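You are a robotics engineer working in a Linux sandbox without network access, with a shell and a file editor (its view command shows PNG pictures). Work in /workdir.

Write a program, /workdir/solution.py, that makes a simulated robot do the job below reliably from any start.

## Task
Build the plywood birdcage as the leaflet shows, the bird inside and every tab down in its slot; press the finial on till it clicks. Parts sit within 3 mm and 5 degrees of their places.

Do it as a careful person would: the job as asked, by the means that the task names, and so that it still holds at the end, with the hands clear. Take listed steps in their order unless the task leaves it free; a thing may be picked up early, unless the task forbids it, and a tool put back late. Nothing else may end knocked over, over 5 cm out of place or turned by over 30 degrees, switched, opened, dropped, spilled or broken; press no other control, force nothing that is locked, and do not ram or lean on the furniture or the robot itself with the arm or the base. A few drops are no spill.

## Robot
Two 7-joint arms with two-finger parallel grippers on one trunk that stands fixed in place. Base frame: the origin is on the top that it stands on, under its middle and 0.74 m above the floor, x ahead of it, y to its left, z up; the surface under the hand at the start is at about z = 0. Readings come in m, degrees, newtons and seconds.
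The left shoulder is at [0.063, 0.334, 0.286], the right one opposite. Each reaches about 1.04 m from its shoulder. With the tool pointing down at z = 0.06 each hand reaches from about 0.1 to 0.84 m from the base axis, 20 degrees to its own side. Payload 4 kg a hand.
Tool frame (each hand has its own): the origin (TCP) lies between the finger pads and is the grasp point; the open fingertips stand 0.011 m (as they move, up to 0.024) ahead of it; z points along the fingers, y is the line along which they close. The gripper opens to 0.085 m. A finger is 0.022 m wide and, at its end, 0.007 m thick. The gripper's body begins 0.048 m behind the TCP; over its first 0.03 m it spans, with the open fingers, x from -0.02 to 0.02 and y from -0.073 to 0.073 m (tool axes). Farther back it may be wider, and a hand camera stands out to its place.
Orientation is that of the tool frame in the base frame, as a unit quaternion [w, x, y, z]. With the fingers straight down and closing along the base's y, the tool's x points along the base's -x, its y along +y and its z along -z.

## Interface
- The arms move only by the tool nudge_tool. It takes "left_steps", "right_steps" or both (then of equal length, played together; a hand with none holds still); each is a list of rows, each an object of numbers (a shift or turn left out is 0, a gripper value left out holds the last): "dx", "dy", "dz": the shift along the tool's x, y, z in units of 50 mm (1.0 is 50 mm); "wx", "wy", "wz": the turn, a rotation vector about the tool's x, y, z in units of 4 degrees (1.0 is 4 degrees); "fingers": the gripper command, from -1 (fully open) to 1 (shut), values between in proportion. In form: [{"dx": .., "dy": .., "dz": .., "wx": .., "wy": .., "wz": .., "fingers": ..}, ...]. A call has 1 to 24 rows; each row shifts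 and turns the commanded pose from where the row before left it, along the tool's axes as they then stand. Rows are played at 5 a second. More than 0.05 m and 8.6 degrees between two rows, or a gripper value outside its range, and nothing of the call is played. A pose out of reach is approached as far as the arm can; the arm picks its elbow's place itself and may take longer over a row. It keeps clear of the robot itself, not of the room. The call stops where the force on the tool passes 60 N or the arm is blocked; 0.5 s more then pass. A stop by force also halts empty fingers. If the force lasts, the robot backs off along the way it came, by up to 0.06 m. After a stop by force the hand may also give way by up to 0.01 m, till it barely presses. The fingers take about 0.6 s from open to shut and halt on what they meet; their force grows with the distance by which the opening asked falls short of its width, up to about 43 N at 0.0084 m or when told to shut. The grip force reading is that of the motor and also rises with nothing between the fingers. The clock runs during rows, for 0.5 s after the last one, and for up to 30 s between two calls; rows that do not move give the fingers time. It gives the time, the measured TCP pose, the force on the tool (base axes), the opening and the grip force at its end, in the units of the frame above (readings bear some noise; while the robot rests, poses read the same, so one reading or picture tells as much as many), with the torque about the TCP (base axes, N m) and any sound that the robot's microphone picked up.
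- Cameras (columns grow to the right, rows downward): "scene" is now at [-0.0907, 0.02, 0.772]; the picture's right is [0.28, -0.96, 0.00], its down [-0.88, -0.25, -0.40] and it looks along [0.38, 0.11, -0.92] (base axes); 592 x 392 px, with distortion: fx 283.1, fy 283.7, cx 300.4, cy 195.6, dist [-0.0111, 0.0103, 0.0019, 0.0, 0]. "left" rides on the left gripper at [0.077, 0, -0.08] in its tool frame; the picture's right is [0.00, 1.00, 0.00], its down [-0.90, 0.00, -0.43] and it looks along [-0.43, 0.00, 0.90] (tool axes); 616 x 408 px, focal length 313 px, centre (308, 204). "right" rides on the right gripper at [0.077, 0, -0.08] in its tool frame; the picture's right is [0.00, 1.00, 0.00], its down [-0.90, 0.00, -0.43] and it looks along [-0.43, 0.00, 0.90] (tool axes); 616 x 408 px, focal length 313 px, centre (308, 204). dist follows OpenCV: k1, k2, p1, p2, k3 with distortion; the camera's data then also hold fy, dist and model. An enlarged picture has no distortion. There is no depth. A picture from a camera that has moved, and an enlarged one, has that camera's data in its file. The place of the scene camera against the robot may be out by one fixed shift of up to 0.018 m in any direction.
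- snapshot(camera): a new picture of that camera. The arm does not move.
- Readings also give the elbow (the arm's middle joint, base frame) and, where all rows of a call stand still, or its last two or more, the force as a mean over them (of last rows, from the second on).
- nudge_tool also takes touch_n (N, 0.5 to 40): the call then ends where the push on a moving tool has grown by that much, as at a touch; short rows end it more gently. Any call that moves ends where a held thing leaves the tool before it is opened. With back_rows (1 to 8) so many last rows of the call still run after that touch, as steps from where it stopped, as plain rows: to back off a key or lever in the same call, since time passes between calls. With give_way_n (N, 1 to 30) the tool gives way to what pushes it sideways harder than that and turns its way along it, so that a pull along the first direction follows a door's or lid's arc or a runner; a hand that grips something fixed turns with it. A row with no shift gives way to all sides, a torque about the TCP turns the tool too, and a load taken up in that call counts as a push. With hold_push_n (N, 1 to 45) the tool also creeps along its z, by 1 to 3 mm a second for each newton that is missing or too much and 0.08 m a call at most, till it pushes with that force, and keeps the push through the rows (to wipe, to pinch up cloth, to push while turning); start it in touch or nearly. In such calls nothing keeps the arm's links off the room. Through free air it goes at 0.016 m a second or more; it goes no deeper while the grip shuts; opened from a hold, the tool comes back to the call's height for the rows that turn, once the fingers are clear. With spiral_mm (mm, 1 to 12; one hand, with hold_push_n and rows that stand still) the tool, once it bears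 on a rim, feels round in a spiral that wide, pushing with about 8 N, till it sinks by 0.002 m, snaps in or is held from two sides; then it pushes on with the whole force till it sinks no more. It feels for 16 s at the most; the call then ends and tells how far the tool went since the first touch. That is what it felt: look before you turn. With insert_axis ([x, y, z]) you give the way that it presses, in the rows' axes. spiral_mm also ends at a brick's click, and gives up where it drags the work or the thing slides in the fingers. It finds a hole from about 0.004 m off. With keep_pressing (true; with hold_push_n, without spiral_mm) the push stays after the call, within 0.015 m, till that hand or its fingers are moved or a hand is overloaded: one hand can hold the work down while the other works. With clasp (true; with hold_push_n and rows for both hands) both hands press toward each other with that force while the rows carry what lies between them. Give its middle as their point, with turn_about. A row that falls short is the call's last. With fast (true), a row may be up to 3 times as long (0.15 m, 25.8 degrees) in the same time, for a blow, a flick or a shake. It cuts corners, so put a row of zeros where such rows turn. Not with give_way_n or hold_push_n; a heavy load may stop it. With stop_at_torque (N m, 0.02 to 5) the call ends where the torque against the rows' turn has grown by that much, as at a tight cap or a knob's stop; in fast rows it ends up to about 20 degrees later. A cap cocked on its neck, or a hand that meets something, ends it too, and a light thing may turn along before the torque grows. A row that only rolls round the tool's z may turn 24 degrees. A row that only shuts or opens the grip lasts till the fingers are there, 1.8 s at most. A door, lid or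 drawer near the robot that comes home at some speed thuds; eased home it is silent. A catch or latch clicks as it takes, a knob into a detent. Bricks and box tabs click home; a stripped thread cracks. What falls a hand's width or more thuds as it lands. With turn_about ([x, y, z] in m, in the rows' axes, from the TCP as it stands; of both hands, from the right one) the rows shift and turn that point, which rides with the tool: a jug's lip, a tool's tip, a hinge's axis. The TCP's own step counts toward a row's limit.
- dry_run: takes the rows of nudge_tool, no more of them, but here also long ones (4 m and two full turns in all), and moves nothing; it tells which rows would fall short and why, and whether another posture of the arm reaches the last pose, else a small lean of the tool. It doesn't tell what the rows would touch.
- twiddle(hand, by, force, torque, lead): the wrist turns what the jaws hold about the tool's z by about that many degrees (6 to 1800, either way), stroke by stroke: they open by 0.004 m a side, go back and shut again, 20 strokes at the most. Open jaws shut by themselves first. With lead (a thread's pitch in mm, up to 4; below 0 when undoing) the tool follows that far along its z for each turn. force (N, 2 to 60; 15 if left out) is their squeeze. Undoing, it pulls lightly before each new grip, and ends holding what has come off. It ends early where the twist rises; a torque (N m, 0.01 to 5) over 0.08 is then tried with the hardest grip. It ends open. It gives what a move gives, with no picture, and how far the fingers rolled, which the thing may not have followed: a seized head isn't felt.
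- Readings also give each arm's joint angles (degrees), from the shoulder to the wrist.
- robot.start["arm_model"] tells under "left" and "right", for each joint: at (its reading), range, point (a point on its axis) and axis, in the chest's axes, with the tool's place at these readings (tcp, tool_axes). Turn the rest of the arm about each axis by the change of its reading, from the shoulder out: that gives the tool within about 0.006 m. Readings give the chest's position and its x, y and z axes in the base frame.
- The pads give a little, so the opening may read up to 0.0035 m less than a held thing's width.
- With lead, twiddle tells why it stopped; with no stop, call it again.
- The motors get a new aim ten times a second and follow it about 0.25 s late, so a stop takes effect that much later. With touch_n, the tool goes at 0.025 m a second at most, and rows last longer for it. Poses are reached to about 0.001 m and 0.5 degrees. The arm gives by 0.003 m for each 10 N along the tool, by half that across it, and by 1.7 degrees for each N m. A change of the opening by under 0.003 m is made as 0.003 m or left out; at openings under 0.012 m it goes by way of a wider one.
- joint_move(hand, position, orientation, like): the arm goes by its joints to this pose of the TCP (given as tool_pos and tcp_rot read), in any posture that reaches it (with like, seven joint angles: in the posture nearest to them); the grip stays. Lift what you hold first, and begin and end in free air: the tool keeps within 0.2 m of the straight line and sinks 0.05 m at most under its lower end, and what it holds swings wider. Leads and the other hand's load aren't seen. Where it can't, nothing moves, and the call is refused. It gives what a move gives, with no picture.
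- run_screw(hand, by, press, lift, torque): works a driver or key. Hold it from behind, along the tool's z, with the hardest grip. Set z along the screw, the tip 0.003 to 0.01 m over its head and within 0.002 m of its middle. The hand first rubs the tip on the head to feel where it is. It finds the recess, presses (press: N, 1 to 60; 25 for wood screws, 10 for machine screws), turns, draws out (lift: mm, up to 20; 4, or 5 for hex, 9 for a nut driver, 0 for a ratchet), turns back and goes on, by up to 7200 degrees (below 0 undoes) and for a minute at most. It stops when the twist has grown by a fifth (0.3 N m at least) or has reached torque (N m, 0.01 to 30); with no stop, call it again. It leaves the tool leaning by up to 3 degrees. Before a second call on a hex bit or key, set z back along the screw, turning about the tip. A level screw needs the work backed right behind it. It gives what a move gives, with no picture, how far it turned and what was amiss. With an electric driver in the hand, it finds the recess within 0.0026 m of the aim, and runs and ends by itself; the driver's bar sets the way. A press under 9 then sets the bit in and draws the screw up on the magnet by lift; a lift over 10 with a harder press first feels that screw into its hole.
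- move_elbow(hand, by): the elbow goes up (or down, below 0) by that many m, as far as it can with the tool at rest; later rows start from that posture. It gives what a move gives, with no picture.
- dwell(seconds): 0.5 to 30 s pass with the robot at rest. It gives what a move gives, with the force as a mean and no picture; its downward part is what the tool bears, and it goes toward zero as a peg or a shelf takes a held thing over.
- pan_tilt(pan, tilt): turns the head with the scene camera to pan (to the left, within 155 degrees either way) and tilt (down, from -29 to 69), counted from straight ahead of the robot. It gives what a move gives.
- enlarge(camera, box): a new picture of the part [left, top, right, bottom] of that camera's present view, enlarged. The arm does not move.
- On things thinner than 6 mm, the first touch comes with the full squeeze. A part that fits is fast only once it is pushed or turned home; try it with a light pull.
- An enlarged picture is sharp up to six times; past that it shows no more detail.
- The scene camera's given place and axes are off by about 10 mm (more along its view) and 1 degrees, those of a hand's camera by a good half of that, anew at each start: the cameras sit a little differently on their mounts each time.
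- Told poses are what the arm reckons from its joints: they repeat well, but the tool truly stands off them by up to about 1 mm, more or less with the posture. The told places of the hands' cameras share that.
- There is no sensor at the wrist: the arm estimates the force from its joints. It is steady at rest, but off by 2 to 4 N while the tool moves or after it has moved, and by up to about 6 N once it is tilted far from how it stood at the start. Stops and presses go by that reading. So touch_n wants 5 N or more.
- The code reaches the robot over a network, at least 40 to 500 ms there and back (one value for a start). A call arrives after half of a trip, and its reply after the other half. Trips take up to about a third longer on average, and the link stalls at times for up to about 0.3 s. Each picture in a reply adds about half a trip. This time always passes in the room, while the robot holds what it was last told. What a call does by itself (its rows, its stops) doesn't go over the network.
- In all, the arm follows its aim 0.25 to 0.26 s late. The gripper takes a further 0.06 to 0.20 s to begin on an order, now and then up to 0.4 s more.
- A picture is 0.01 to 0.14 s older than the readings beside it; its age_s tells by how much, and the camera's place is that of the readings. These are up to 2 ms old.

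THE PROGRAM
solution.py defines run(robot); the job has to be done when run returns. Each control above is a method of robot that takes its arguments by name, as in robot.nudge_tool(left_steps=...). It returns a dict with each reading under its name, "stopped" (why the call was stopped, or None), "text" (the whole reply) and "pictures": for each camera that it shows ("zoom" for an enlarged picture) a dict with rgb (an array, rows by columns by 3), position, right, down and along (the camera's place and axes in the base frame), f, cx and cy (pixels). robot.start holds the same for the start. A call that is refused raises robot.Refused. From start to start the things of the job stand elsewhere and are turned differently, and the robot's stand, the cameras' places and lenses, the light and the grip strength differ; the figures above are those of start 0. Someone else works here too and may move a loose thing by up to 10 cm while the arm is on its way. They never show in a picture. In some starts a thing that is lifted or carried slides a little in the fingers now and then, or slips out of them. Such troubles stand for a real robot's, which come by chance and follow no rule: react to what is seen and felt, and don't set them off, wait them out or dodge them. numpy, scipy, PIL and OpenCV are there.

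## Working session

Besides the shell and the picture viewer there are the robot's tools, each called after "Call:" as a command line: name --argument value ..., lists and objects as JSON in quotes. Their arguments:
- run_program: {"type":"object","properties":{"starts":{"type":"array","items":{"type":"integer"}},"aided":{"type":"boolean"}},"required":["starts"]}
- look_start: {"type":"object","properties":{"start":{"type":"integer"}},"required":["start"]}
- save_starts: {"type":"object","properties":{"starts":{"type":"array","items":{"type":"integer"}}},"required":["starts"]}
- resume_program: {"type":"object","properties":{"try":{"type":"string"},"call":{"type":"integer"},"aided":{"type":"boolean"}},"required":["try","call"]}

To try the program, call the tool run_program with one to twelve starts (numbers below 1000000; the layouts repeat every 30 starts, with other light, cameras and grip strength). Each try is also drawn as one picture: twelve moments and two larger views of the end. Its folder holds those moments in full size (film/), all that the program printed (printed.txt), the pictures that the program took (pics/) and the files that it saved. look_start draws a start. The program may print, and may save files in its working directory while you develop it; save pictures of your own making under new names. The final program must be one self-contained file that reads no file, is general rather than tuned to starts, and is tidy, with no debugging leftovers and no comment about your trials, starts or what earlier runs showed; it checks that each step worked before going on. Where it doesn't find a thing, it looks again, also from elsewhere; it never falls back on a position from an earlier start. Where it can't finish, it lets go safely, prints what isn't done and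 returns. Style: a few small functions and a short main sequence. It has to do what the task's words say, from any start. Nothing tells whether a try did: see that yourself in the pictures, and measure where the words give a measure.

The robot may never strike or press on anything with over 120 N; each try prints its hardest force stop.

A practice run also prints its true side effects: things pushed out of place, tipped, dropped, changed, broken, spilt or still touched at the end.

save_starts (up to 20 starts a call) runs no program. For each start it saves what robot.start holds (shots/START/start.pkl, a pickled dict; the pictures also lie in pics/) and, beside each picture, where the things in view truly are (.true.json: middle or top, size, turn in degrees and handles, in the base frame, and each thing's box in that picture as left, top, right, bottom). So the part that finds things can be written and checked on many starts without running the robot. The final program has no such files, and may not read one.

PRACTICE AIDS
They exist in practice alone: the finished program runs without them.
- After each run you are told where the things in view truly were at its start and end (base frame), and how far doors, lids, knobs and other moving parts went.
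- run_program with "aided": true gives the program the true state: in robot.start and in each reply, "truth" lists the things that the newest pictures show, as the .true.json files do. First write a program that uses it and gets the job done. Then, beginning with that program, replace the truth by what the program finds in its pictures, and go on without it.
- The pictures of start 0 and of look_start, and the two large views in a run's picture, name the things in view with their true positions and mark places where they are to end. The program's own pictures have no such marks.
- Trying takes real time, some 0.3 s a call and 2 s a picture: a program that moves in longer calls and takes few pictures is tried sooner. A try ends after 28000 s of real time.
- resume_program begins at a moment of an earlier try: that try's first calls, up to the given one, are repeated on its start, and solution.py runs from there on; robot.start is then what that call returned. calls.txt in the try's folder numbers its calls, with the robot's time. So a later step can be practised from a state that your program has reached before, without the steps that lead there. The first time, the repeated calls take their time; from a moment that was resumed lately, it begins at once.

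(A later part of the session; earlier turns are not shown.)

```bash
cd /workdir; cat dev/s1.py
```

```text
"""Builds the plywood birdcage: bird, door, three sides, roof frame, two arches and the finial.

Every part has a small 3-D model.  The cameras find a part by matching the model's edges to a
picture; a hand looks again just before each grip and each insertion, and after letting go.
Poses are 4x4 matrices in the base frame; lengths are in metres unless marked as millimetres.
"""
from contextlib import suppress
from dataclasses import dataclass, field, replace
from functools import cached_property, lru_cache
from itertools import islice, product

import cv2
import numpy as np
from scipy.interpolate import RegularGridInterpolator
from scipy.ndimage import distance_transform_edt, gaussian_filter1d
from scipy.optimize import least_squares, linprog
from scipy.spatial import cKDTree
from scipy.spatial.transform import Rotation

MM, DEG = 1e-3, np.pi / 180
inv, norm = np.linalg.inv, np.linalg.norm


class Trouble(Exception):
    """A step did not work."""


class FellShort(Trouble):
    """An arm could not follow its way."""


# ---------------------------------------------------------------- poses

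def motion(v):
    """The pose for a shift v[:3] and a rotation vector v[3:]; v may be a stack of such."""
    v = np.asarray(v, float)
    T = np.zeros(v.shape[:-1] + (4, 4))
    T[..., :3, :3] = Rotation.from_rotvec(v[..., 3:]).as_matrix()
    T[..., :3, 3], T[..., 3, 3] = v[..., :3], 1
    return T


def amount(T):
    """The shift and rotation vector of a pose."""
    return np.r_[T[:3, 3], Rotation.from_matrix(T[:3, :3]).as_rotvec()]


def shift(x=0.0, y=0.0, z=0.0):
    return motion([x, y, z, 0, 0, 0])


def turn(x=0.0, y=0.0, z=0.0):
    """A rotation, in degrees."""
    return motion([0, 0, 0, x * DEG, y * DEG, z * DEG])


def spread(x=0.0, y=0.0, z=0.0, rx=0.0, ry=0.0, rz=0.0):
    """Six amounts of motion, given in millimetres and degrees."""
    return np.array([x * MM, y * MM, z * MM, rx * DEG, ry * DEG, rz * DEG])


def apply(T, points):
    return points @ T[:3, :3].T + T[:3, 3]


def unit(v):
    return v / (norm(v, axis=-1, keepdims=True) + 1e-12)


def heading(v):
    return np.arctan2(v[1], v[0]) / DEG


def level(T):
    """The pose on the table under T, with the same heading."""
    return shift(*T[:2, 3]) @ turn(z=heading(T[:, 0]))


DOWN = turn(y=180)      # fingers straight down, closing along y
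UPRIGHT = turn(x=90)    # stands a drawing in the xy plane up in the xz plane


# ---------------------------------------------------------------- models of the parts (millimetres)

TABLE, GROUND, DARK, PALE, PLY = (205, 203, 198), (140, 128, 118), (130, 90, 70), (175, 130, 82), (185, 150, 95)
BURNT, HOLE, TEAL, YELLOW, BLACK = (100, 68, 44), (35, 27, 22), (38, 120, 115), (205, 155, 25), (45, 45, 45)


def box(w, h, x=0.0, y=0.0):
    return np.array([(-w, -h), (w, -h), (w, h), (-w, h)]) / 2 + (x, y)


def arc(a, b, start, end, n, x=0.0, y=0.0):
    t = np.linspace(start, end, n) * DEG
    return np.c_[x + a * np.cos(t), y + b * np.sin(t)]


def disc(r, x=0.0, y=0.0):
    return arc(r, r, 0, 330, 12, x, y)


def mirrored(*pieces):
    """A whole outline from its right half, which is drawn from the bottom up."""
    half = np.vstack(pieces)
    return np.vstack([half, half[::-1] * (-1, 1)])


def fourfold(*loops):
    return [loop @ turn(z=a)[:2, :2].T for a in (0, 90, 180, 270) for loop in loops]


def plate(outline, holes, low, high, colour, rim, inside=None, frame=np.eye(4)):
    """The faces of a cut sheet, each as (loops, colour). Outlines run anticlockwise."""
    def lift(loop, z):
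        return apply(frame, np.c_[loop, np.full(len(loop), z)] * MM)
    loops = [np.asarray(outline, float)] + [hole[::-1] for hole in holes]
    faces = [([lift(loop, high) for loop in loops], colour), ([lift(loop[::-1], low) for loop in loops], colour)]
    for k, loop in enumerate(loops):
        a, b = lift(loop, low), lift(loop, high)
        faces += [([np.array([a[i - 1], a[i], b[i], b[i - 1]])], inside if k and inside else rim)
                  for i in range(len(loop))]
    return faces


def lathe(profile, colour):
    """The faces of a turned part, from (radius, height) pairs that run from the bottom up."""
    rings = [np.c_[arc(r, r, 0, 345, 24), np.full(24, z)] * MM for r, z in profile]
    faces = [([rings[0][::-1]], colour), ([rings[-1]], colour)]
    return faces + [([np.array([a[i - 1], a[i], b[i], b[i - 1]])], colour)
                    for a, b in zip(rings, rings[1:]) for i in range(24)]


class Shape:
    """Faces to draw, and points along their edges to look for in a picture."""

    def __init__(self, faces, spacing=2 * MM):
        self.loops = [loops for loops, _ in faces]
        self.colour = np.array([colour for _, colour in faces], float)
        self.corner = np.array([loops[0][0] for loops in self.loops])
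        self.normal = unit(np.array([np.cross(loops[0], np.roll(loops[0], -1, 0)).sum(0) * 1e6
                                     for loops in self.loops]))
        edges = {}
        for face, loops in enumerate(self.loops):
            for loop in loops:
                for a, b in zip(loop, np.roll(loop, -1, 0)):
                    edges.setdefault(frozenset(map(tuple, np.round([a, b], 6))), [a, b]).append(face)
        rows = []
        for a, b, *sides in edges.values():
            n = int(norm(b - a) / spacing) + 1
            rows += [[*(a + (b - a) * (i + 0.5) / n), *unit(b - a), sides[0], sides[-1]] for i in range(n)]
        rows = np.array(rows)
        self.point, self.along, self.sides = rows[:, :3], rows[:, 3:6], rows[:, 6:].astype(int)
        self.low, self.high = self.point.min(0), self.point.max(0)
        self.tree = cKDTree(self.point)


def base_shape(w, d, h, holes, colour, rim, inside):
    return Shape(plate(box(w, d), holes, 0, h, colour, rim, inside) + plate(box(w - 6, d - 6), [], 1, 4, inside, inside))


def wall_shape(colour, lower_windows):
    outline = mirrored([(20.5, -13), (22, -11.5), (22, 0), (39, 0), (39, 90), (27, 90), (27, 95.8),
                        (25.8, 97), (14.2, 97), (13, 95.8), (13, 90)])
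    holes = [np.vstack([[(x - 5, 62), (x + 5, 62)], arc(5, 5, 0, 180, 5, x, 79)]) for x in range(-28, 29, 14)]
    holes += [box(10, 48, x, 32) for x in lower_windows]
    return Shape(plate(outline, holes, -2, 2, colour, BURNT, frame=UPRIGHT))


def arch_shape(colour, under, crown):
    foot = [(35.5, 0), (35.5, -3.8), (36.7, -5), (46.3, -5), (47.5, -3.8), (47.5, 0)]
    outline = mirrored(under, arc(33, 28, 80, 0, 11), foot, arc(50, 48, 0, 82, 14), crown)
    holes = [disc(2.25, side * x, z) for side in (-1, 1) for x, z in ((19.4, 33.8), (31.7, 24.7), (39.4, 11.9))]
    return Shape(plate(outline, holes, -2, 2, colour, BURNT, frame=UPRIGHT))


@lru_cache
def gripper_shape(gap):
    """A generous outline of the two fingers; it hides whatever lies behind them."""
    g, tip = gap / 2 / MM, fingertip(gap) / MM
    pad = [(g, tip - 38), (g + 7.5, tip - 38), (g + 7.5, tip), (g, tip)]
    link = [(g + 1, -50), (72, -50), (g + 32, tip - 52), (g + 15, tip - 30), (g + 13, tip - 5), (g + 1, tip - 5)]
    frames = [turn(z=a) @ UPRIGHT for a in (90, -90)]
    return Shape([face for frame in frames for outline, half in ((pad, 11.5), (link, 10))
                  for face in plate(outline, [], -half, half, BLACK, BLACK, frame=frame)], spacing=1)


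def fingertip(gap):
    """How far the fingertips stand ahead of the TCP at this opening."""
    return -0.0329 + np.sqrt(0.0571 ** 2 - (gap / 2 - 0.0051) ** 2)


BIRD_OUTLINE = [(-1, 34.5), (5, 35), (10, 37.3), (13, 40.5), (14, 44), (14, 47.7), (17, 51.4), (22.7, 53.3), (17, 55.3),
                (14.5, 58.7), (10.5, 60), (6.5, 58.8), (4, 56), (3.2, 53.3), (-3, 53.3), (-9.5, 51.5), (-25, 56),
                (-22, 48), (-14.5, 41.5), (-11, 37.8), (-6, 35.2)]
FINIAL_PROFILE = [(7, 0), (9, 1.5), (9, 10.8), (3.5, 15.4), (6.5, 19.3), (6.4, 22.2), (1.9, 27.8)]
BASES = ("board", "stand", "plinth")
FLAT = ("roof frame", *BASES)
SHAPES = {
    "plinth": base_shape(116, 116, 18, fourfold(box(45, 4.6, 0, 42)) + [disc(3.5)], DARK, BURNT, HOLE),
    "stand": base_shape(100, 230, 18, [box(46.5, 4.8, 0, y) for y in (-90, -30, 30, 90)], PALE, PALE, BURNT),
    "board": base_shape(130, 285, 14, [box(13.6, 5, x, y) for x in (-41.5, 41.5) for y in (62.5, 122.5)]
                        + [disc(3.5, -25, 7.5)], PALE, PALE, BURNT),
    "door": wall_shape(TEAL, (-28, 28)),
    "side": wall_shape(PLY, range(-28, 29, 14)),
    "roof frame": Shape(plate(box(108, 108), [box(52, 52)] + fourfold(box(15.2, 5, -20, 42), box(15.2, 5, 20, 42),
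                                                                      box(4.6, 13, 0, 41.5)), 0, 6, DARK, BURNT, HOLE)),
    "slotted arch": arch_shape(TEAL, [(1, 28)], [(3.5, 47.9), (2.3, 46), (2.3, 38)]),
    "spiked arch": arch_shape(PLY, [(2.3, 38), (2.3, 30), (3.6, 27.8)], [(2, 48), (2, 56), (1, 57)]),
    "bird": Shape(plate(BIRD_OUTLINE, [], -3, 3, YELLOW, BURNT, frame=UPRIGHT)
                  + lathe([(3, -9), (3, -0.1), (6, 0), (6, 20), (2.9, 26), (2.9, 34)], PLY)),
    "finial": Shape(lathe(FINIAL_PROFILE, YELLOW), 1 * MM),
}


class Thing:
    """A part as the program believes it to be: a shape, and its place on whatever carries it."""

    def __init__(self, name, base=None, local=np.eye(4), shape=None):
        self.name, self.base, self.local, self.shape = name, base, local, shape or SHAPES[name]

    @property
    def pose(self):
        return self.base.pose @ self.local if self.base else self.local

    @pose.setter
    def pose(self, T):
        self.local = inv(self.base.pose) @ T if self.base else T

    def put(self, base, pose):
        self.base = base
        self.pose = pose

    @property
    def root(self):
        return self.base.root if self.base else self

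    @property
    def middle(self):
        return apply(self.pose, (self.shape.low + self.shape.high) / 2)

    def extent(self, margin):
        """The corners of a box around it."""
        return apply(self.pose, np.array(list(product(*zip(self.shape.low - margin, self.shape.high + margin)))))

    def at(self, base, local):
        """A stand-in for this thing at another place."""
        return Thing(self.name, base, local)

    def coincides(self, other):
        return norm((self.pose - other.pose)[:3, 3]) < 6 * MM and self.pose[:3, 0] @ other.pose[:3, 0] > 0.99

    def rides_on(self, other):
        return self is other or (self.base is not None and self.base.rides_on(other))


# ---------------------------------------------------------------- seeing

class Picture:
    """One picture without distortion, and the pose of the camera that took it."""

    def __init__(self, data):
        self.rgb = data["rgb"].astype(np.float32)
        self.grey = np.median(self.rgb, (0, 1))
        self.f, self.centre = data["f"], np.array([data["cx"], data["cy"]])
        self.pose = camera_pose(data)

    def pixels(self, seen):
        """Pixels of points that are given in the camera's frame."""
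        return self.centre + self.f * seen[..., :2] / np.maximum(seen[..., 2:], 1e-3)

    def on_plane(self, pixels, z):
        """Where the rays through these pixels meet the level z."""
        rays = np.c_[(pixels - self.centre) / self.f, np.ones(len(pixels))] @ self.pose[:3, :3].T
        return self.pose[:3, 3] + rays * ((z - self.pose[2, 3]) / rays[:, 2:])

    def tint(self, first, second):
        """By how much one colour channel outweighs another, taking the table as grey."""
        rgb = cv2.GaussianBlur(self.rgb, (0, 0), 0.7) / self.grey + 0.03
        return (rgb[..., first] - rgb[..., second]) / (rgb[..., first] + rgb[..., second])

    @cached_property
    def yellow(self):
        """How much of each pixel something yellow covers, in light or shade: 0 to 1."""
        r, g, b = cv2.split(cv2.GaussianBlur(self.rgb, (0, 0), 0.7) / self.grey)
        chroma, around = g - b - np.abs(r - g), np.ones((5, 5))
        near = cv2.dilate((self.tint(1, 2) - np.abs(self.tint(0, 1)) > 0.16).astype(np.uint8), around)
        return near * np.clip(1.6 * chroma / np.maximum(cv2.dilate(chroma, around), 0.05) - 0.3, 0, 1).astype(np.float32)

    def showing(self, thing):
        """The image in which to look for a thing. The finial is round and shaded all over: only its outline tells."""
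        return self.yellow[..., None] * np.float32(YELLOW) if thing.name == "finial" else self.rgb


def camera_pose(data):
    T = shift(*data["position"])
    T[:3, :3] = Rotation.from_matrix(np.c_[data["right"], data["down"], data["along"]]).as_matrix()
    return T


def sample(image, pixels, how=cv2.INTER_LINEAR):
    """Values of an image at an (m, n, 2) array of pixels."""
    return cv2.remap(image, pixels.astype(np.float32), None, how, borderMode=cv2.BORDER_REPLICATE)


def render(pic, things):
    """Flat colour, inverse depth and face number of each pixel, as the picture should show them.
    Where no base is drawn, a part may lie on anything: its ground is a mean of table, wood and shadow."""
    h, w = pic.rgb.shape[:2]
    near, number = np.zeros((h, w), np.float32), np.zeros((h, w), np.float32)
    colours, firsts = [TABLE if any(thing.name in BASES for thing in things) else GROUND], []
    u, v = (np.arange(w) - pic.centre[0]) / pic.f, (np.arange(h) - pic.centre[1]) / pic.f
    for thing in things:
        shape, T = thing.shape, inv(pic.pose) @ thing.pose
        normal = shape.normal @ T[:3, :3].T
        offset = (normal * apply(T, shape.corner)).sum(1)
        firsts.append(len(colours))
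        colours += list(shape.colour * (0.62 + 0.38 * np.clip(shape.normal @ thing.pose[2, :3], -0.3, 1))[:, None])
        for face in np.flatnonzero(offset < -1e-5):
            loops = [pic.pixels(apply(T, loop)).clip(-3e4, 3e4) for loop in shape.loops[face]]
            x0, y0 = np.maximum(loops[0].min(0), 0).astype(int)
            x1, y1 = np.minimum(loops[0].max(0) + 2, (w, h)).astype(int)
            if x1 > x0 and y1 > y0:
                mask = np.zeros((y1 - y0, x1 - x0), np.uint8)
                cv2.fillPoly(mask, [np.round((loop - (x0, y0)) * 16).astype(np.int32) for loop in loops], 1, shift=4)
                a, b, c = normal[face] / offset[face]
                depths = apply(T, shape.loops[face][0])[:, 2]
                here = np.minimum(a * u[x0:x1] + b * v[y0:y1, None] + c, 1 / max(depths.min(), 1e-3))
                front = (mask > 0) & (here > near[y0:y1, x0:x1])
                near[y0:y1, x0:x1][front] = here[front]
                number[y0:y1, x0:x1][front] = firsts[-1] + face
    return np.array(colours, np.float32)[number.astype(int)], near, number, firsts


def visible_edges(pic, things, wanted, gap=2.0):
    """Edge points of the wanted things that should show: base frame points, directions along the
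    edge, and the step in colour between `gap` pixels on one side and on the other."""
    colour, near, number, firsts = render(pic, things)
    if wanted[0].name == "finial":
        colour = (np.searchsorted(firsts, number, "right") == things.index(wanted[0]) + 1)[..., None] * np.float32(YELLOW)
    colour = cv2.GaussianBlur(colour, (0, 0), gap / 3)
    found = [np.zeros((0, 9))]
    for thing in wanted:
        shape, T = thing.shape, inv(pic.pose) @ thing.pose
        seen, normals = apply(T, shape.point), shape.normal[shape.sides] @ T[:3, :3].T
        facing = ((normals * seen[:, None]).sum(2) < 0).sum(1)
        crease = (normals[:, 0] * normals[:, 1]).sum(1) < 0.7
        at, across = edge_pixels(pic, seen, shape.along @ T[:3, :3].T)
        keep = ((facing == 1) | (facing == 2) & crease) & (seen[:, 2] > 0.02)
        if not keep.any():
            continue
        keep &= (at > 5).all(1) & (at < np.array(pic.rgb.shape[1::-1]) - 6).all(1)
        sides = np.array([-1, 1])[:, None, None] * across
        own = sample(number, at + 1.5 * sides, cv2.INTER_NEAREST)[..., None] == shape.sides + firsts[things.index(thing)]
        free = sample(near, at + 1.5 * sides, cv2.INTER_NEAREST) * (seen[:, 2] - 3 * MM) < 1
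        step = np.diff(sample(colour, at + gap * sides), axis=0)[0]
        keep &= (own.any(2) | free).all(0) & (norm(step, axis=1) > 25)
        found.append(np.c_[apply(thing.pose, shape.point), shape.along @ thing.pose[:3, :3].T, step][keep])
    return np.split(np.vstack(found), 3, axis=1)


def edge_pixels(pic, seen, along):
    """Pixels of edge points given in the camera's frame, and the direction across the edge there."""
    at = pic.pixels(seen)
    tangent = unit(pic.pixels(seen + 1e-4 * along) - at)
    return at, np.c_[-tangent[:, 1], tangent[:, 0]]


def leverage(pic, T, points, across):
    """Pixels that edge points move across their edge for each of the six motions of their frame T (seen from the camera)."""
    seen = apply(T, points)
    pull = np.c_[across, -(across * seen[:, :2]).sum(1) / seen[:, 2]] * pic.f / seen[:, 2:] @ T[:3, :3]
    return np.c_[pull, np.cross(points, pull)]


def scan(pic, things, thing, span, tolerance, frame=None, wanted=None):
    """Tries a grid of motions of the thing, up to `span` in `frame`, and moves it to the one that
    suits the picture best. Returns how well that suits, at most 1."""
    frame = thing.pose if frame is None else frame
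    T, gap = inv(pic.pose) @ frame, max(1.5, tolerance * pic.f / (inv(pic.pose) @ thing.pose)[2, 3])
    points, along, step = visible_edges(pic, things, wanted or [t for t in things if t.rides_on(thing)], gap)
    seen = apply(inv(pic.pose), points)
    across = edge_pixels(pic, seen, along @ pic.pose[:3, :3])[1]
    sweep = np.abs(leverage(pic, T, apply(inv(T), seen), across)) @ span
    telling = np.flatnonzero(sweep > 0.25 * sweep.max(initial=4 * gap))
    if len(telling) < 5:
        return 0.0
    chosen = np.random.default_rng(0).permutation(telling)[:250]
    seen, step, across = seen[chosen], step[chosen], np.c_[across[chosen], 0 * chosen] * gap * seen[chosen, 2:] / pic.f
    probes = apply(inv(T), np.vstack([seen - across, seen + across]))
    pitch = np.repeat([tolerance, tolerance / np.percentile(norm(probes, axis=1), 80)], 3)
    axes = [np.linspace(-s, s, 2 * int(np.ceil(s / p)) + 1) for s, p in zip(span, pitch)]
    grid = np.stack(np.meshgrid(*axes), -1).reshape(-1, 6)
    image, size = cv2.GaussianBlur(pic.showing(thing), (0, 0), gap / 3), norm(step, axis=1)
    probes, scores = np.c_[probes, np.ones(len(probes))].T.astype(np.float32), []
    for part in np.array_split(grid, len(grid) // 2000 + 1):
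        moved = ((T @ motion(part))[:, :3].astype(np.float32) @ probes).transpose(0, 2, 1)
        a, b = np.split(sample(image, pic.pixels(moved)), 2, axis=1)
        match = np.einsum("hnc,nc->hn", b - a, (step / size[:, None] ** 2).astype(np.float32))
        scores.append(np.clip(match / 0.6, -0.5, 1) @ np.minimum(size, 80) / np.minimum(size, 80).sum())
    scores = np.concatenate(scores)
    best = (scores - 0.08 * norm(grid / np.maximum(span, 1e-9), axis=1)).argmax()
    thing.pose = frame @ motion(grid[best]) @ inv(frame) @ thing.pose
    return scores[best]


def find_edges(image, at, across, step, reach):
    """Offsets, along `across`, of the image's edges that match the expected colour steps; NaN for none."""
    s = np.arange(-reach - 3, reach + 3.1, 0.5)
    line = at[:, None] + across[:, None] * s[:, None]
    beside = np.c_[across[:, 1], -across[:, 0]][:, None]
    profile = np.einsum("nsc,nc->ns", sum(sample(image, line + k * beside) for k in (-1.5, 0, 1.5)) / 3, unit(step))
    slope = 2 * gaussian_filter1d(profile, 2.0, axis=1, order=1, mode="nearest")
    peak = (slope[:, 1:-1] >= slope[:, :-2]) & (slope[:, 1:-1] > slope[:, 2:]) & (np.abs(s[1:-1]) <= reach)
    merit = peak * np.minimum(slope[:, 1:-1], 0.3 * norm(step, axis=1)[:, None]) * (1 - 0.4 * (s[1:-1] / reach) ** 2)
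    i, rows = merit.argmax(1) + 1, np.arange(len(at))
    a, b, c = slope[rows, i - 1], slope[rows, i], slope[rows, i + 1]
    offset = s[i] + 0.25 * (a - c) / np.minimum(a - 2 * b + c, -1e-6)
    return np.where(merit.max(1) > np.maximum(1.5, 0.035 * norm(step, axis=1)), offset, np.nan)


def fit(pic, things, thing, slack, reach=2 * MM, frame=None, wanted=None):
    """Moves the thing so that its edges lie on the picture's. `slack` is how far it may be expected
    to move in `frame`, `reach` how far off an edge may be. Returns the share of edges that were found."""
    frame = thing.pose if frame is None else frame
    wanted = wanted or [t for t in things if t.rides_on(thing)]
    held, x = inv(frame) @ thing.pose, np.zeros(6)
    widest = max(3.0, reach * pic.f / (inv(pic.pose) @ thing.pose)[2, 3])
    for k, radius in enumerate(np.geomspace(widest, 2.5, 6)):
        if k % 2 == 0:
            points, along, step = visible_edges(pic, things, wanted)
            if len(points) < 12:
                return 0.0
            back = inv(frame @ motion(x))
            points, along = apply(back, points), along @ back[:3, :3].T
        T = inv(pic.pose) @ frame @ motion(x)
        at, across = edge_pixels(pic, apply(T, points), along @ T[:3, :3].T)
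        offset = find_edges(pic.showing(thing), at, across, step, radius)
        good = np.isfinite(offset)
        J, offset, dx = leverage(pic, T, points, across)[good], offset[good], np.zeros(6)
        prior = 1 / np.maximum(slack, 1e-7) ** 2
        for scale in np.geomspace(radius, max(0.5, radius / 6), 5):
            weight = 1 / (1 + ((offset - J @ dx) / scale) ** 2)
            dx = np.linalg.solve(J.T * weight @ J + np.diag(prior), J.T * weight @ offset - prior * x)
        x = amount(motion(x) @ motion(dx))
        thing.pose = frame @ motion(x) @ held
    return (np.abs(offset - J @ dx) < 1.2).sum() / len(points)
```

```bash
cd /workdir; cat dev/s2.py
```

```text
# ---------------------------------------------------------------- moving

PARKED = np.array([-50, 12, 0, 88, 0, 80, 0]) * DEG     # joint angles: elbow up, hand out to the side
TRAVEL_HEIGHT = 0.26
BACK = shift(z=-0.045)      # takes the open fingers clear of a part


def raised(T, height=TRAVEL_HEIGHT):
    """The pose above T at this height. At the travel height a hand and its load clear everything on the table."""
    return shift(z=max(0, height + 0.05 * (1 + T[2, 2]) - T[2, 3])) @ T


def righted(T, share):
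    """The tool's pose with this share of its lean taken out."""
    down = -T[2, :3]
    return T @ motion([0, 0, 0, *share * np.arccos(np.clip(down[2], -1, 1)) * unit(np.cross((0, 0, 1), down))])


class Arm:
    """The kinematics of one arm with its elbow up and its wrist bent down."""

    def __init__(self, start, side):
        model, chest = start["arm_model"][side], shift(*start["chest position"])
        chest[:3, :3] = np.transpose(start["chest axes"])
        self.zero, self.limits = np.radians(model["at"]), np.radians(model["range"])
        self.point, self.axis = apply(chest, np.array(model["point"])), unit(model["axis"] @ chest[:3, :3].T)
        self.tool = chest @ shift(*model["tcp"]) @ motion([0, 0, 0, *Rotation.from_matrix(model["tool_axes"]).inv().as_rotvec()])

    def forward(self, angles):
        """Tool poses and Jacobians for a stack of joint angles."""
        T, lines = np.tile(np.eye(4), (len(angles), 1, 1)), []
        for point, axis, angle in zip(self.point, self.axis, (angles - self.zero).T):
            lines.append((T[:, :3] @ np.r_[point, 1], T[:, :3, :3] @ axis))
            T = T @ shift(*point) @ motion(np.outer(angle, np.r_[0, 0, 0, axis])) @ shift(*-point)
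        T = T @ self.tool
        return T, np.stack([np.c_[np.cross(axis, T[:, :3, 3] - point), 0.3 * axis] for point, axis in lines], 2)

    def solve(self, poses):
        """Joint angles for a stack of tool poses, and how far they stay from the joints' limits (below 0: out of reach)."""
        poses, angles = np.array(poses), np.tile([0.5, 0.4, 0, 1.6, 0, 1.1, 0], (len(poses), 1))
        for _ in range(45):
            T, J = self.forward(angles)
            J[:, :, 2] = 0
            twist = Rotation.from_matrix(poses[:, :3, :3] @ T[:, :3, :3].transpose(0, 2, 1)).as_rotvec()
            error = np.c_[poses[:, :3, 3] - T[:, :3, 3], 0.3 * twist][..., None]
            step = (J.transpose(0, 2, 1) @ np.linalg.solve(J @ J.transpose(0, 2, 1) + 1e-4 * np.eye(6), error))[..., 0]
            angles += step / np.maximum(1, np.abs(step).max(1, keepdims=True) / 0.4)
            angles[:, [3, 5]] = np.maximum(angles[:, [3, 5]], 0.1)
        angles = (angles + np.pi) % (2 * np.pi) - np.pi
        margin = np.minimum(angles - self.limits[:, 0], self.limits[:, 1] - angles)
        margin[:, [3, 5]] = np.minimum(margin[:, [3, 5]], (angles[:, [3, 5]] - 15 * DEG) / 2)
        wrist, shoulder = (poses @ [0, 0, -0.3, 1])[:, :2], self.point[1, :2]
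        x, y = np.linspace(np.tile(shoulder, (len(poses), 1)), wrist, 17).T
        from_mast, from_other = np.hypot(x.clip(0), y).min(1) - 0.05, norm(wrist - shoulder * (1, -1), axis=1) - 0.12
        margin = np.c_[margin, 8 * from_mast, 8 * from_other].min(1)
        return angles, np.where(norm(error, axis=(1, 2)) < 1 * MM, margin, -1)

    def eased(self, way):
        """The way with the tool leaning less wherever the wrist would have to bend too far."""
        choices = np.array([[righted(T, share) for share in np.linspace(0, 1, 5)] for T in way[1:-1]])
        angles, margin = self.solve(np.vstack(choices))
        easy = ((angles[:, 5] < self.limits[5, 1] - 14 * DEG) & (margin > -1)).reshape(-1, 5)
        return [way[0], *(poses[k] for poses, k in zip(choices, easy.argmax(1))), way[-1]]


class Hand:
    """One arm with its gripper and camera."""

    def __init__(self, cell, side):
        self.cell, self.side, self.arm = cell, side, Arm(cell.reply, side)
        self.tool = Thing(side + " hand", shape=gripper_shape(0.085))
        self.update()
        self.lens = Picture(cell.reply["pictures"][side])
        self.mount = inv(self.pose) @ self.lens.pose

    def update(self):
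        def reading(name):
            return self.cell.reply[f"{self.side}_{name}"]
        self.pose = shift(*reading("tool_pos"))
        self.pose[:3, :3] = Rotation.from_quat(np.roll(reading("tcp_rot"), -1)).as_matrix()
        self.gap, self.push, self.angles = reading("finger_gap"), reading("contact_force")[2], np.radians(reading("joint angles"))
        self.tool.pose, self.tool.shape = self.pose, gripper_shape(round(self.gap, 3))

    def play(self, rows, **options):
        """Plays rows of nudge_tool. Returns why they were stopped, or None."""
        stopped = self.cell.call("nudge_tool", **{self.side + "_steps": rows}, **options)["stopped"]
        if stopped and "left the tool" in stopped:
            raise Trouble(f"a part slipped out of the {self.side} hand")
        return stopped

    def move(self, *poses, step=0.044, **options):
        """Goes through the poses along straight lines, as far as the arm follows. Returns why it was stopped, or None."""
        path = []
        for here, there in zip((self.pose, *poses), poses):
            v = amount(inv(here) @ there)
            n = int(max(norm(v[:3]) / step, norm(v[3:]) / (7.5 * DEG))) + 1
            path += [here @ motion(v * (i + 1) / n) for i in range(n)]
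        for piece in np.array_split(path, len(path) // 24 + 1):
            rows = [amount(inv(a) @ b) / spread(50, 50, 50, 4, 4, 4) for a, b in zip((self.pose, *piece), piece)]
            stopped = self.play([dict(zip(("dx", "dy", "dz", "wx", "wy", "wz"), row.tolist())) for row in rows], **options)
            if stopped or (np.abs(amount(inv(self.pose) @ piece[-1])) > spread(3, 3, 3, 0.6, 0.6, 0.6)).any():
                return stopped

    def off(self, pose):
        """How far the hand is from a pose; a turn counts as the way that it moves a point 0.1 m away."""
        return norm(amount(inv(self.pose) @ pose) * np.repeat([1, 0.1], 3))

    def go(self, *poses, within=2 * MM, **options):
        """Moves through free air till the hand is that near to the last pose. On a long way the arm
        lets its elbow sink; it is raised again, and what is left of the way is tried afresh."""
        for _ in range(6):
            stopped = self.move(*poses, **options)
            if stopped:
                raise Trouble(f"the {self.side} hand was stopped ({stopped})")
            if len(poses) > 2 and abs(np.sin(self.angles[1]) * self.angles[2]) > 15 * DEG:
                self.cell.call("move_elbow", hand=self.side, by=0.3)
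            if self.off(poses[-1]) < within:
                return
            poses = poses[np.argmin([self.off(T) for T in poses]) + 2:] or poses[-1:]
        if self.off(poses[-1]) > within + 2 * MM:
            raise FellShort(f"the {self.side} hand fell short")

    def way(self, start, goal):
        """Poses from start to goal that keep off the shoulder and turn the wrist as its joints allow."""
        first, last = self.arm.solve([start, goal])[0]
        first += 2 * np.pi * np.round((self.angles - first) / (2 * np.pi))
        s = np.linspace(0, 1, 3 + int(max(np.abs(last - first).max() / (7 * DEG), norm((goal - start)[:3, 3]) / 0.04)))[1:-1, None]
        path, shoulder = self.arm.forward(first + s * (last - first))[0], self.arm.point[1, :2]
        nearest = min(0.3, norm(start[:2, 3] - shoulder), norm(goal[:2, 3] - shoulder))
        for T, place in zip(path, start[:3, 3] + s * (goal - start)[:3, 3]):
            T[:3, 3] = *(shoulder + unit(place[:2] - shoulder) * max(nearest, norm(place[:2] - shoulder))), place[2]
        return [start, *path, goal]

    def travel(self, goal, height=TRAVEL_HEIGHT):
        """Rises to that height and crosses the table to a pose."""
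        if self.off(goal) > 4 * MM:
            self.go(*self.arm.eased(self.way(raised(self.pose, height), goal)), within=4 * MM)

    def swing(self, angles):
        """Goes by the joints to this posture."""
        T = self.arm.forward(angles[None])[0][0]
        self.cell.call("joint_move", hand=self.side, position=T[:3, 3].tolist(), like=np.degrees(angles).tolist(),
                       orientation=np.roll(Rotation.from_matrix(T[:3, :3]).as_quat(), 1).tolist())

    def park(self):
        goal = self.arm.forward(PARKED[None])[0][0]
        try:
            if self.off(goal) > 0.02:
                self.travel(goal)
        except FellShort:
            if self.pose[2, 3] < 0.2:       # too low to go on by the joints
                raise
        if np.abs(self.angles - PARKED).max() > 15 * DEG:
            self.swing(PARKED)

    def fingers(self, gap):
        self.play([{"fingers": float(np.clip(1 - 2 * gap / 0.085, -1, 1))}])

    def look(self, points=None):
        """A picture from the hand's camera, enlarged so that it just holds these points."""
        return self.cell.picture(self.side, self.lens, self.pose @ self.mount, points)


class Cell:
    """The robot, and the things that it believes to be on the table."""

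    def __init__(self, robot):
        self.robot, self.reply, self.clock = robot, robot.start, robot.start["clock"]
        self.hands = [Hand(self, side) for side in ("left", "right")]
        self.things = [hand.tool for hand in self.hands]
        self.lens, self.correction = Picture(self.reply["pictures"]["scene"]), np.eye(4)
        self.untouched = self.clutter = None    # the table at first: a picture, and a map of all but the kit
        self.working, self.move, self.clicked, self.upset = self.hands[1], None, False, False

    def call(self, control, **arguments):
        try:
            self.reply = getattr(self.robot, control)(**arguments)
        except self.robot.Refused as refusal:
            raise Trouble(f"{control} was refused ({refusal})")
        self.clicked |= any(sound in str(self.reply.get("heard")) for sound in ("snap", "click"))
        if control != "enlarge":
            self.clock = self.reply["clock"]
            for hand in self.hands:
                hand.update()
        return self.reply

    def use(self, hand):
        """Makes room for this hand."""
        self.working = hand
        for other in self.hands:
            if other is not hand:
                other.park()

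    def add(self, name, base=None, local=np.eye(4)):
        self.things.append(Thing(name, base, local))
        return self.things[-1]

    def named(self, name):
        return next(thing for thing in self.things if thing.name == name)

    def picture(self, camera, lens, pose, points):
        size = np.array(lens.rgb.shape[1::-1])
        at = np.array([(0, 0), size]) if points is None else lens.pixels(apply(inv(pose), points)).clip(0, size)
        half = size * np.clip((np.ptp(at, axis=0) / size).max(), 1 / 6, 1) / 2
        middle = np.clip((at.min(0) + at.max(0)) / 2, half, size - half)
        corners = np.r_[middle - half, middle + half].round().astype(int).tolist()
        pic = Picture(self.call("enlarge", camera=camera, box=corners)["pictures"]["zoom"])
        pic.grey, pic.pose = lens.grey, pose
        return pic

    def overview(self, points):
        """A picture from the scene camera, with both arms out of the way."""
        for hand in self.hands:
            hand.park()
        return self.picture("scene", self.lens, self.correction @ self.lens.pose, points)
```

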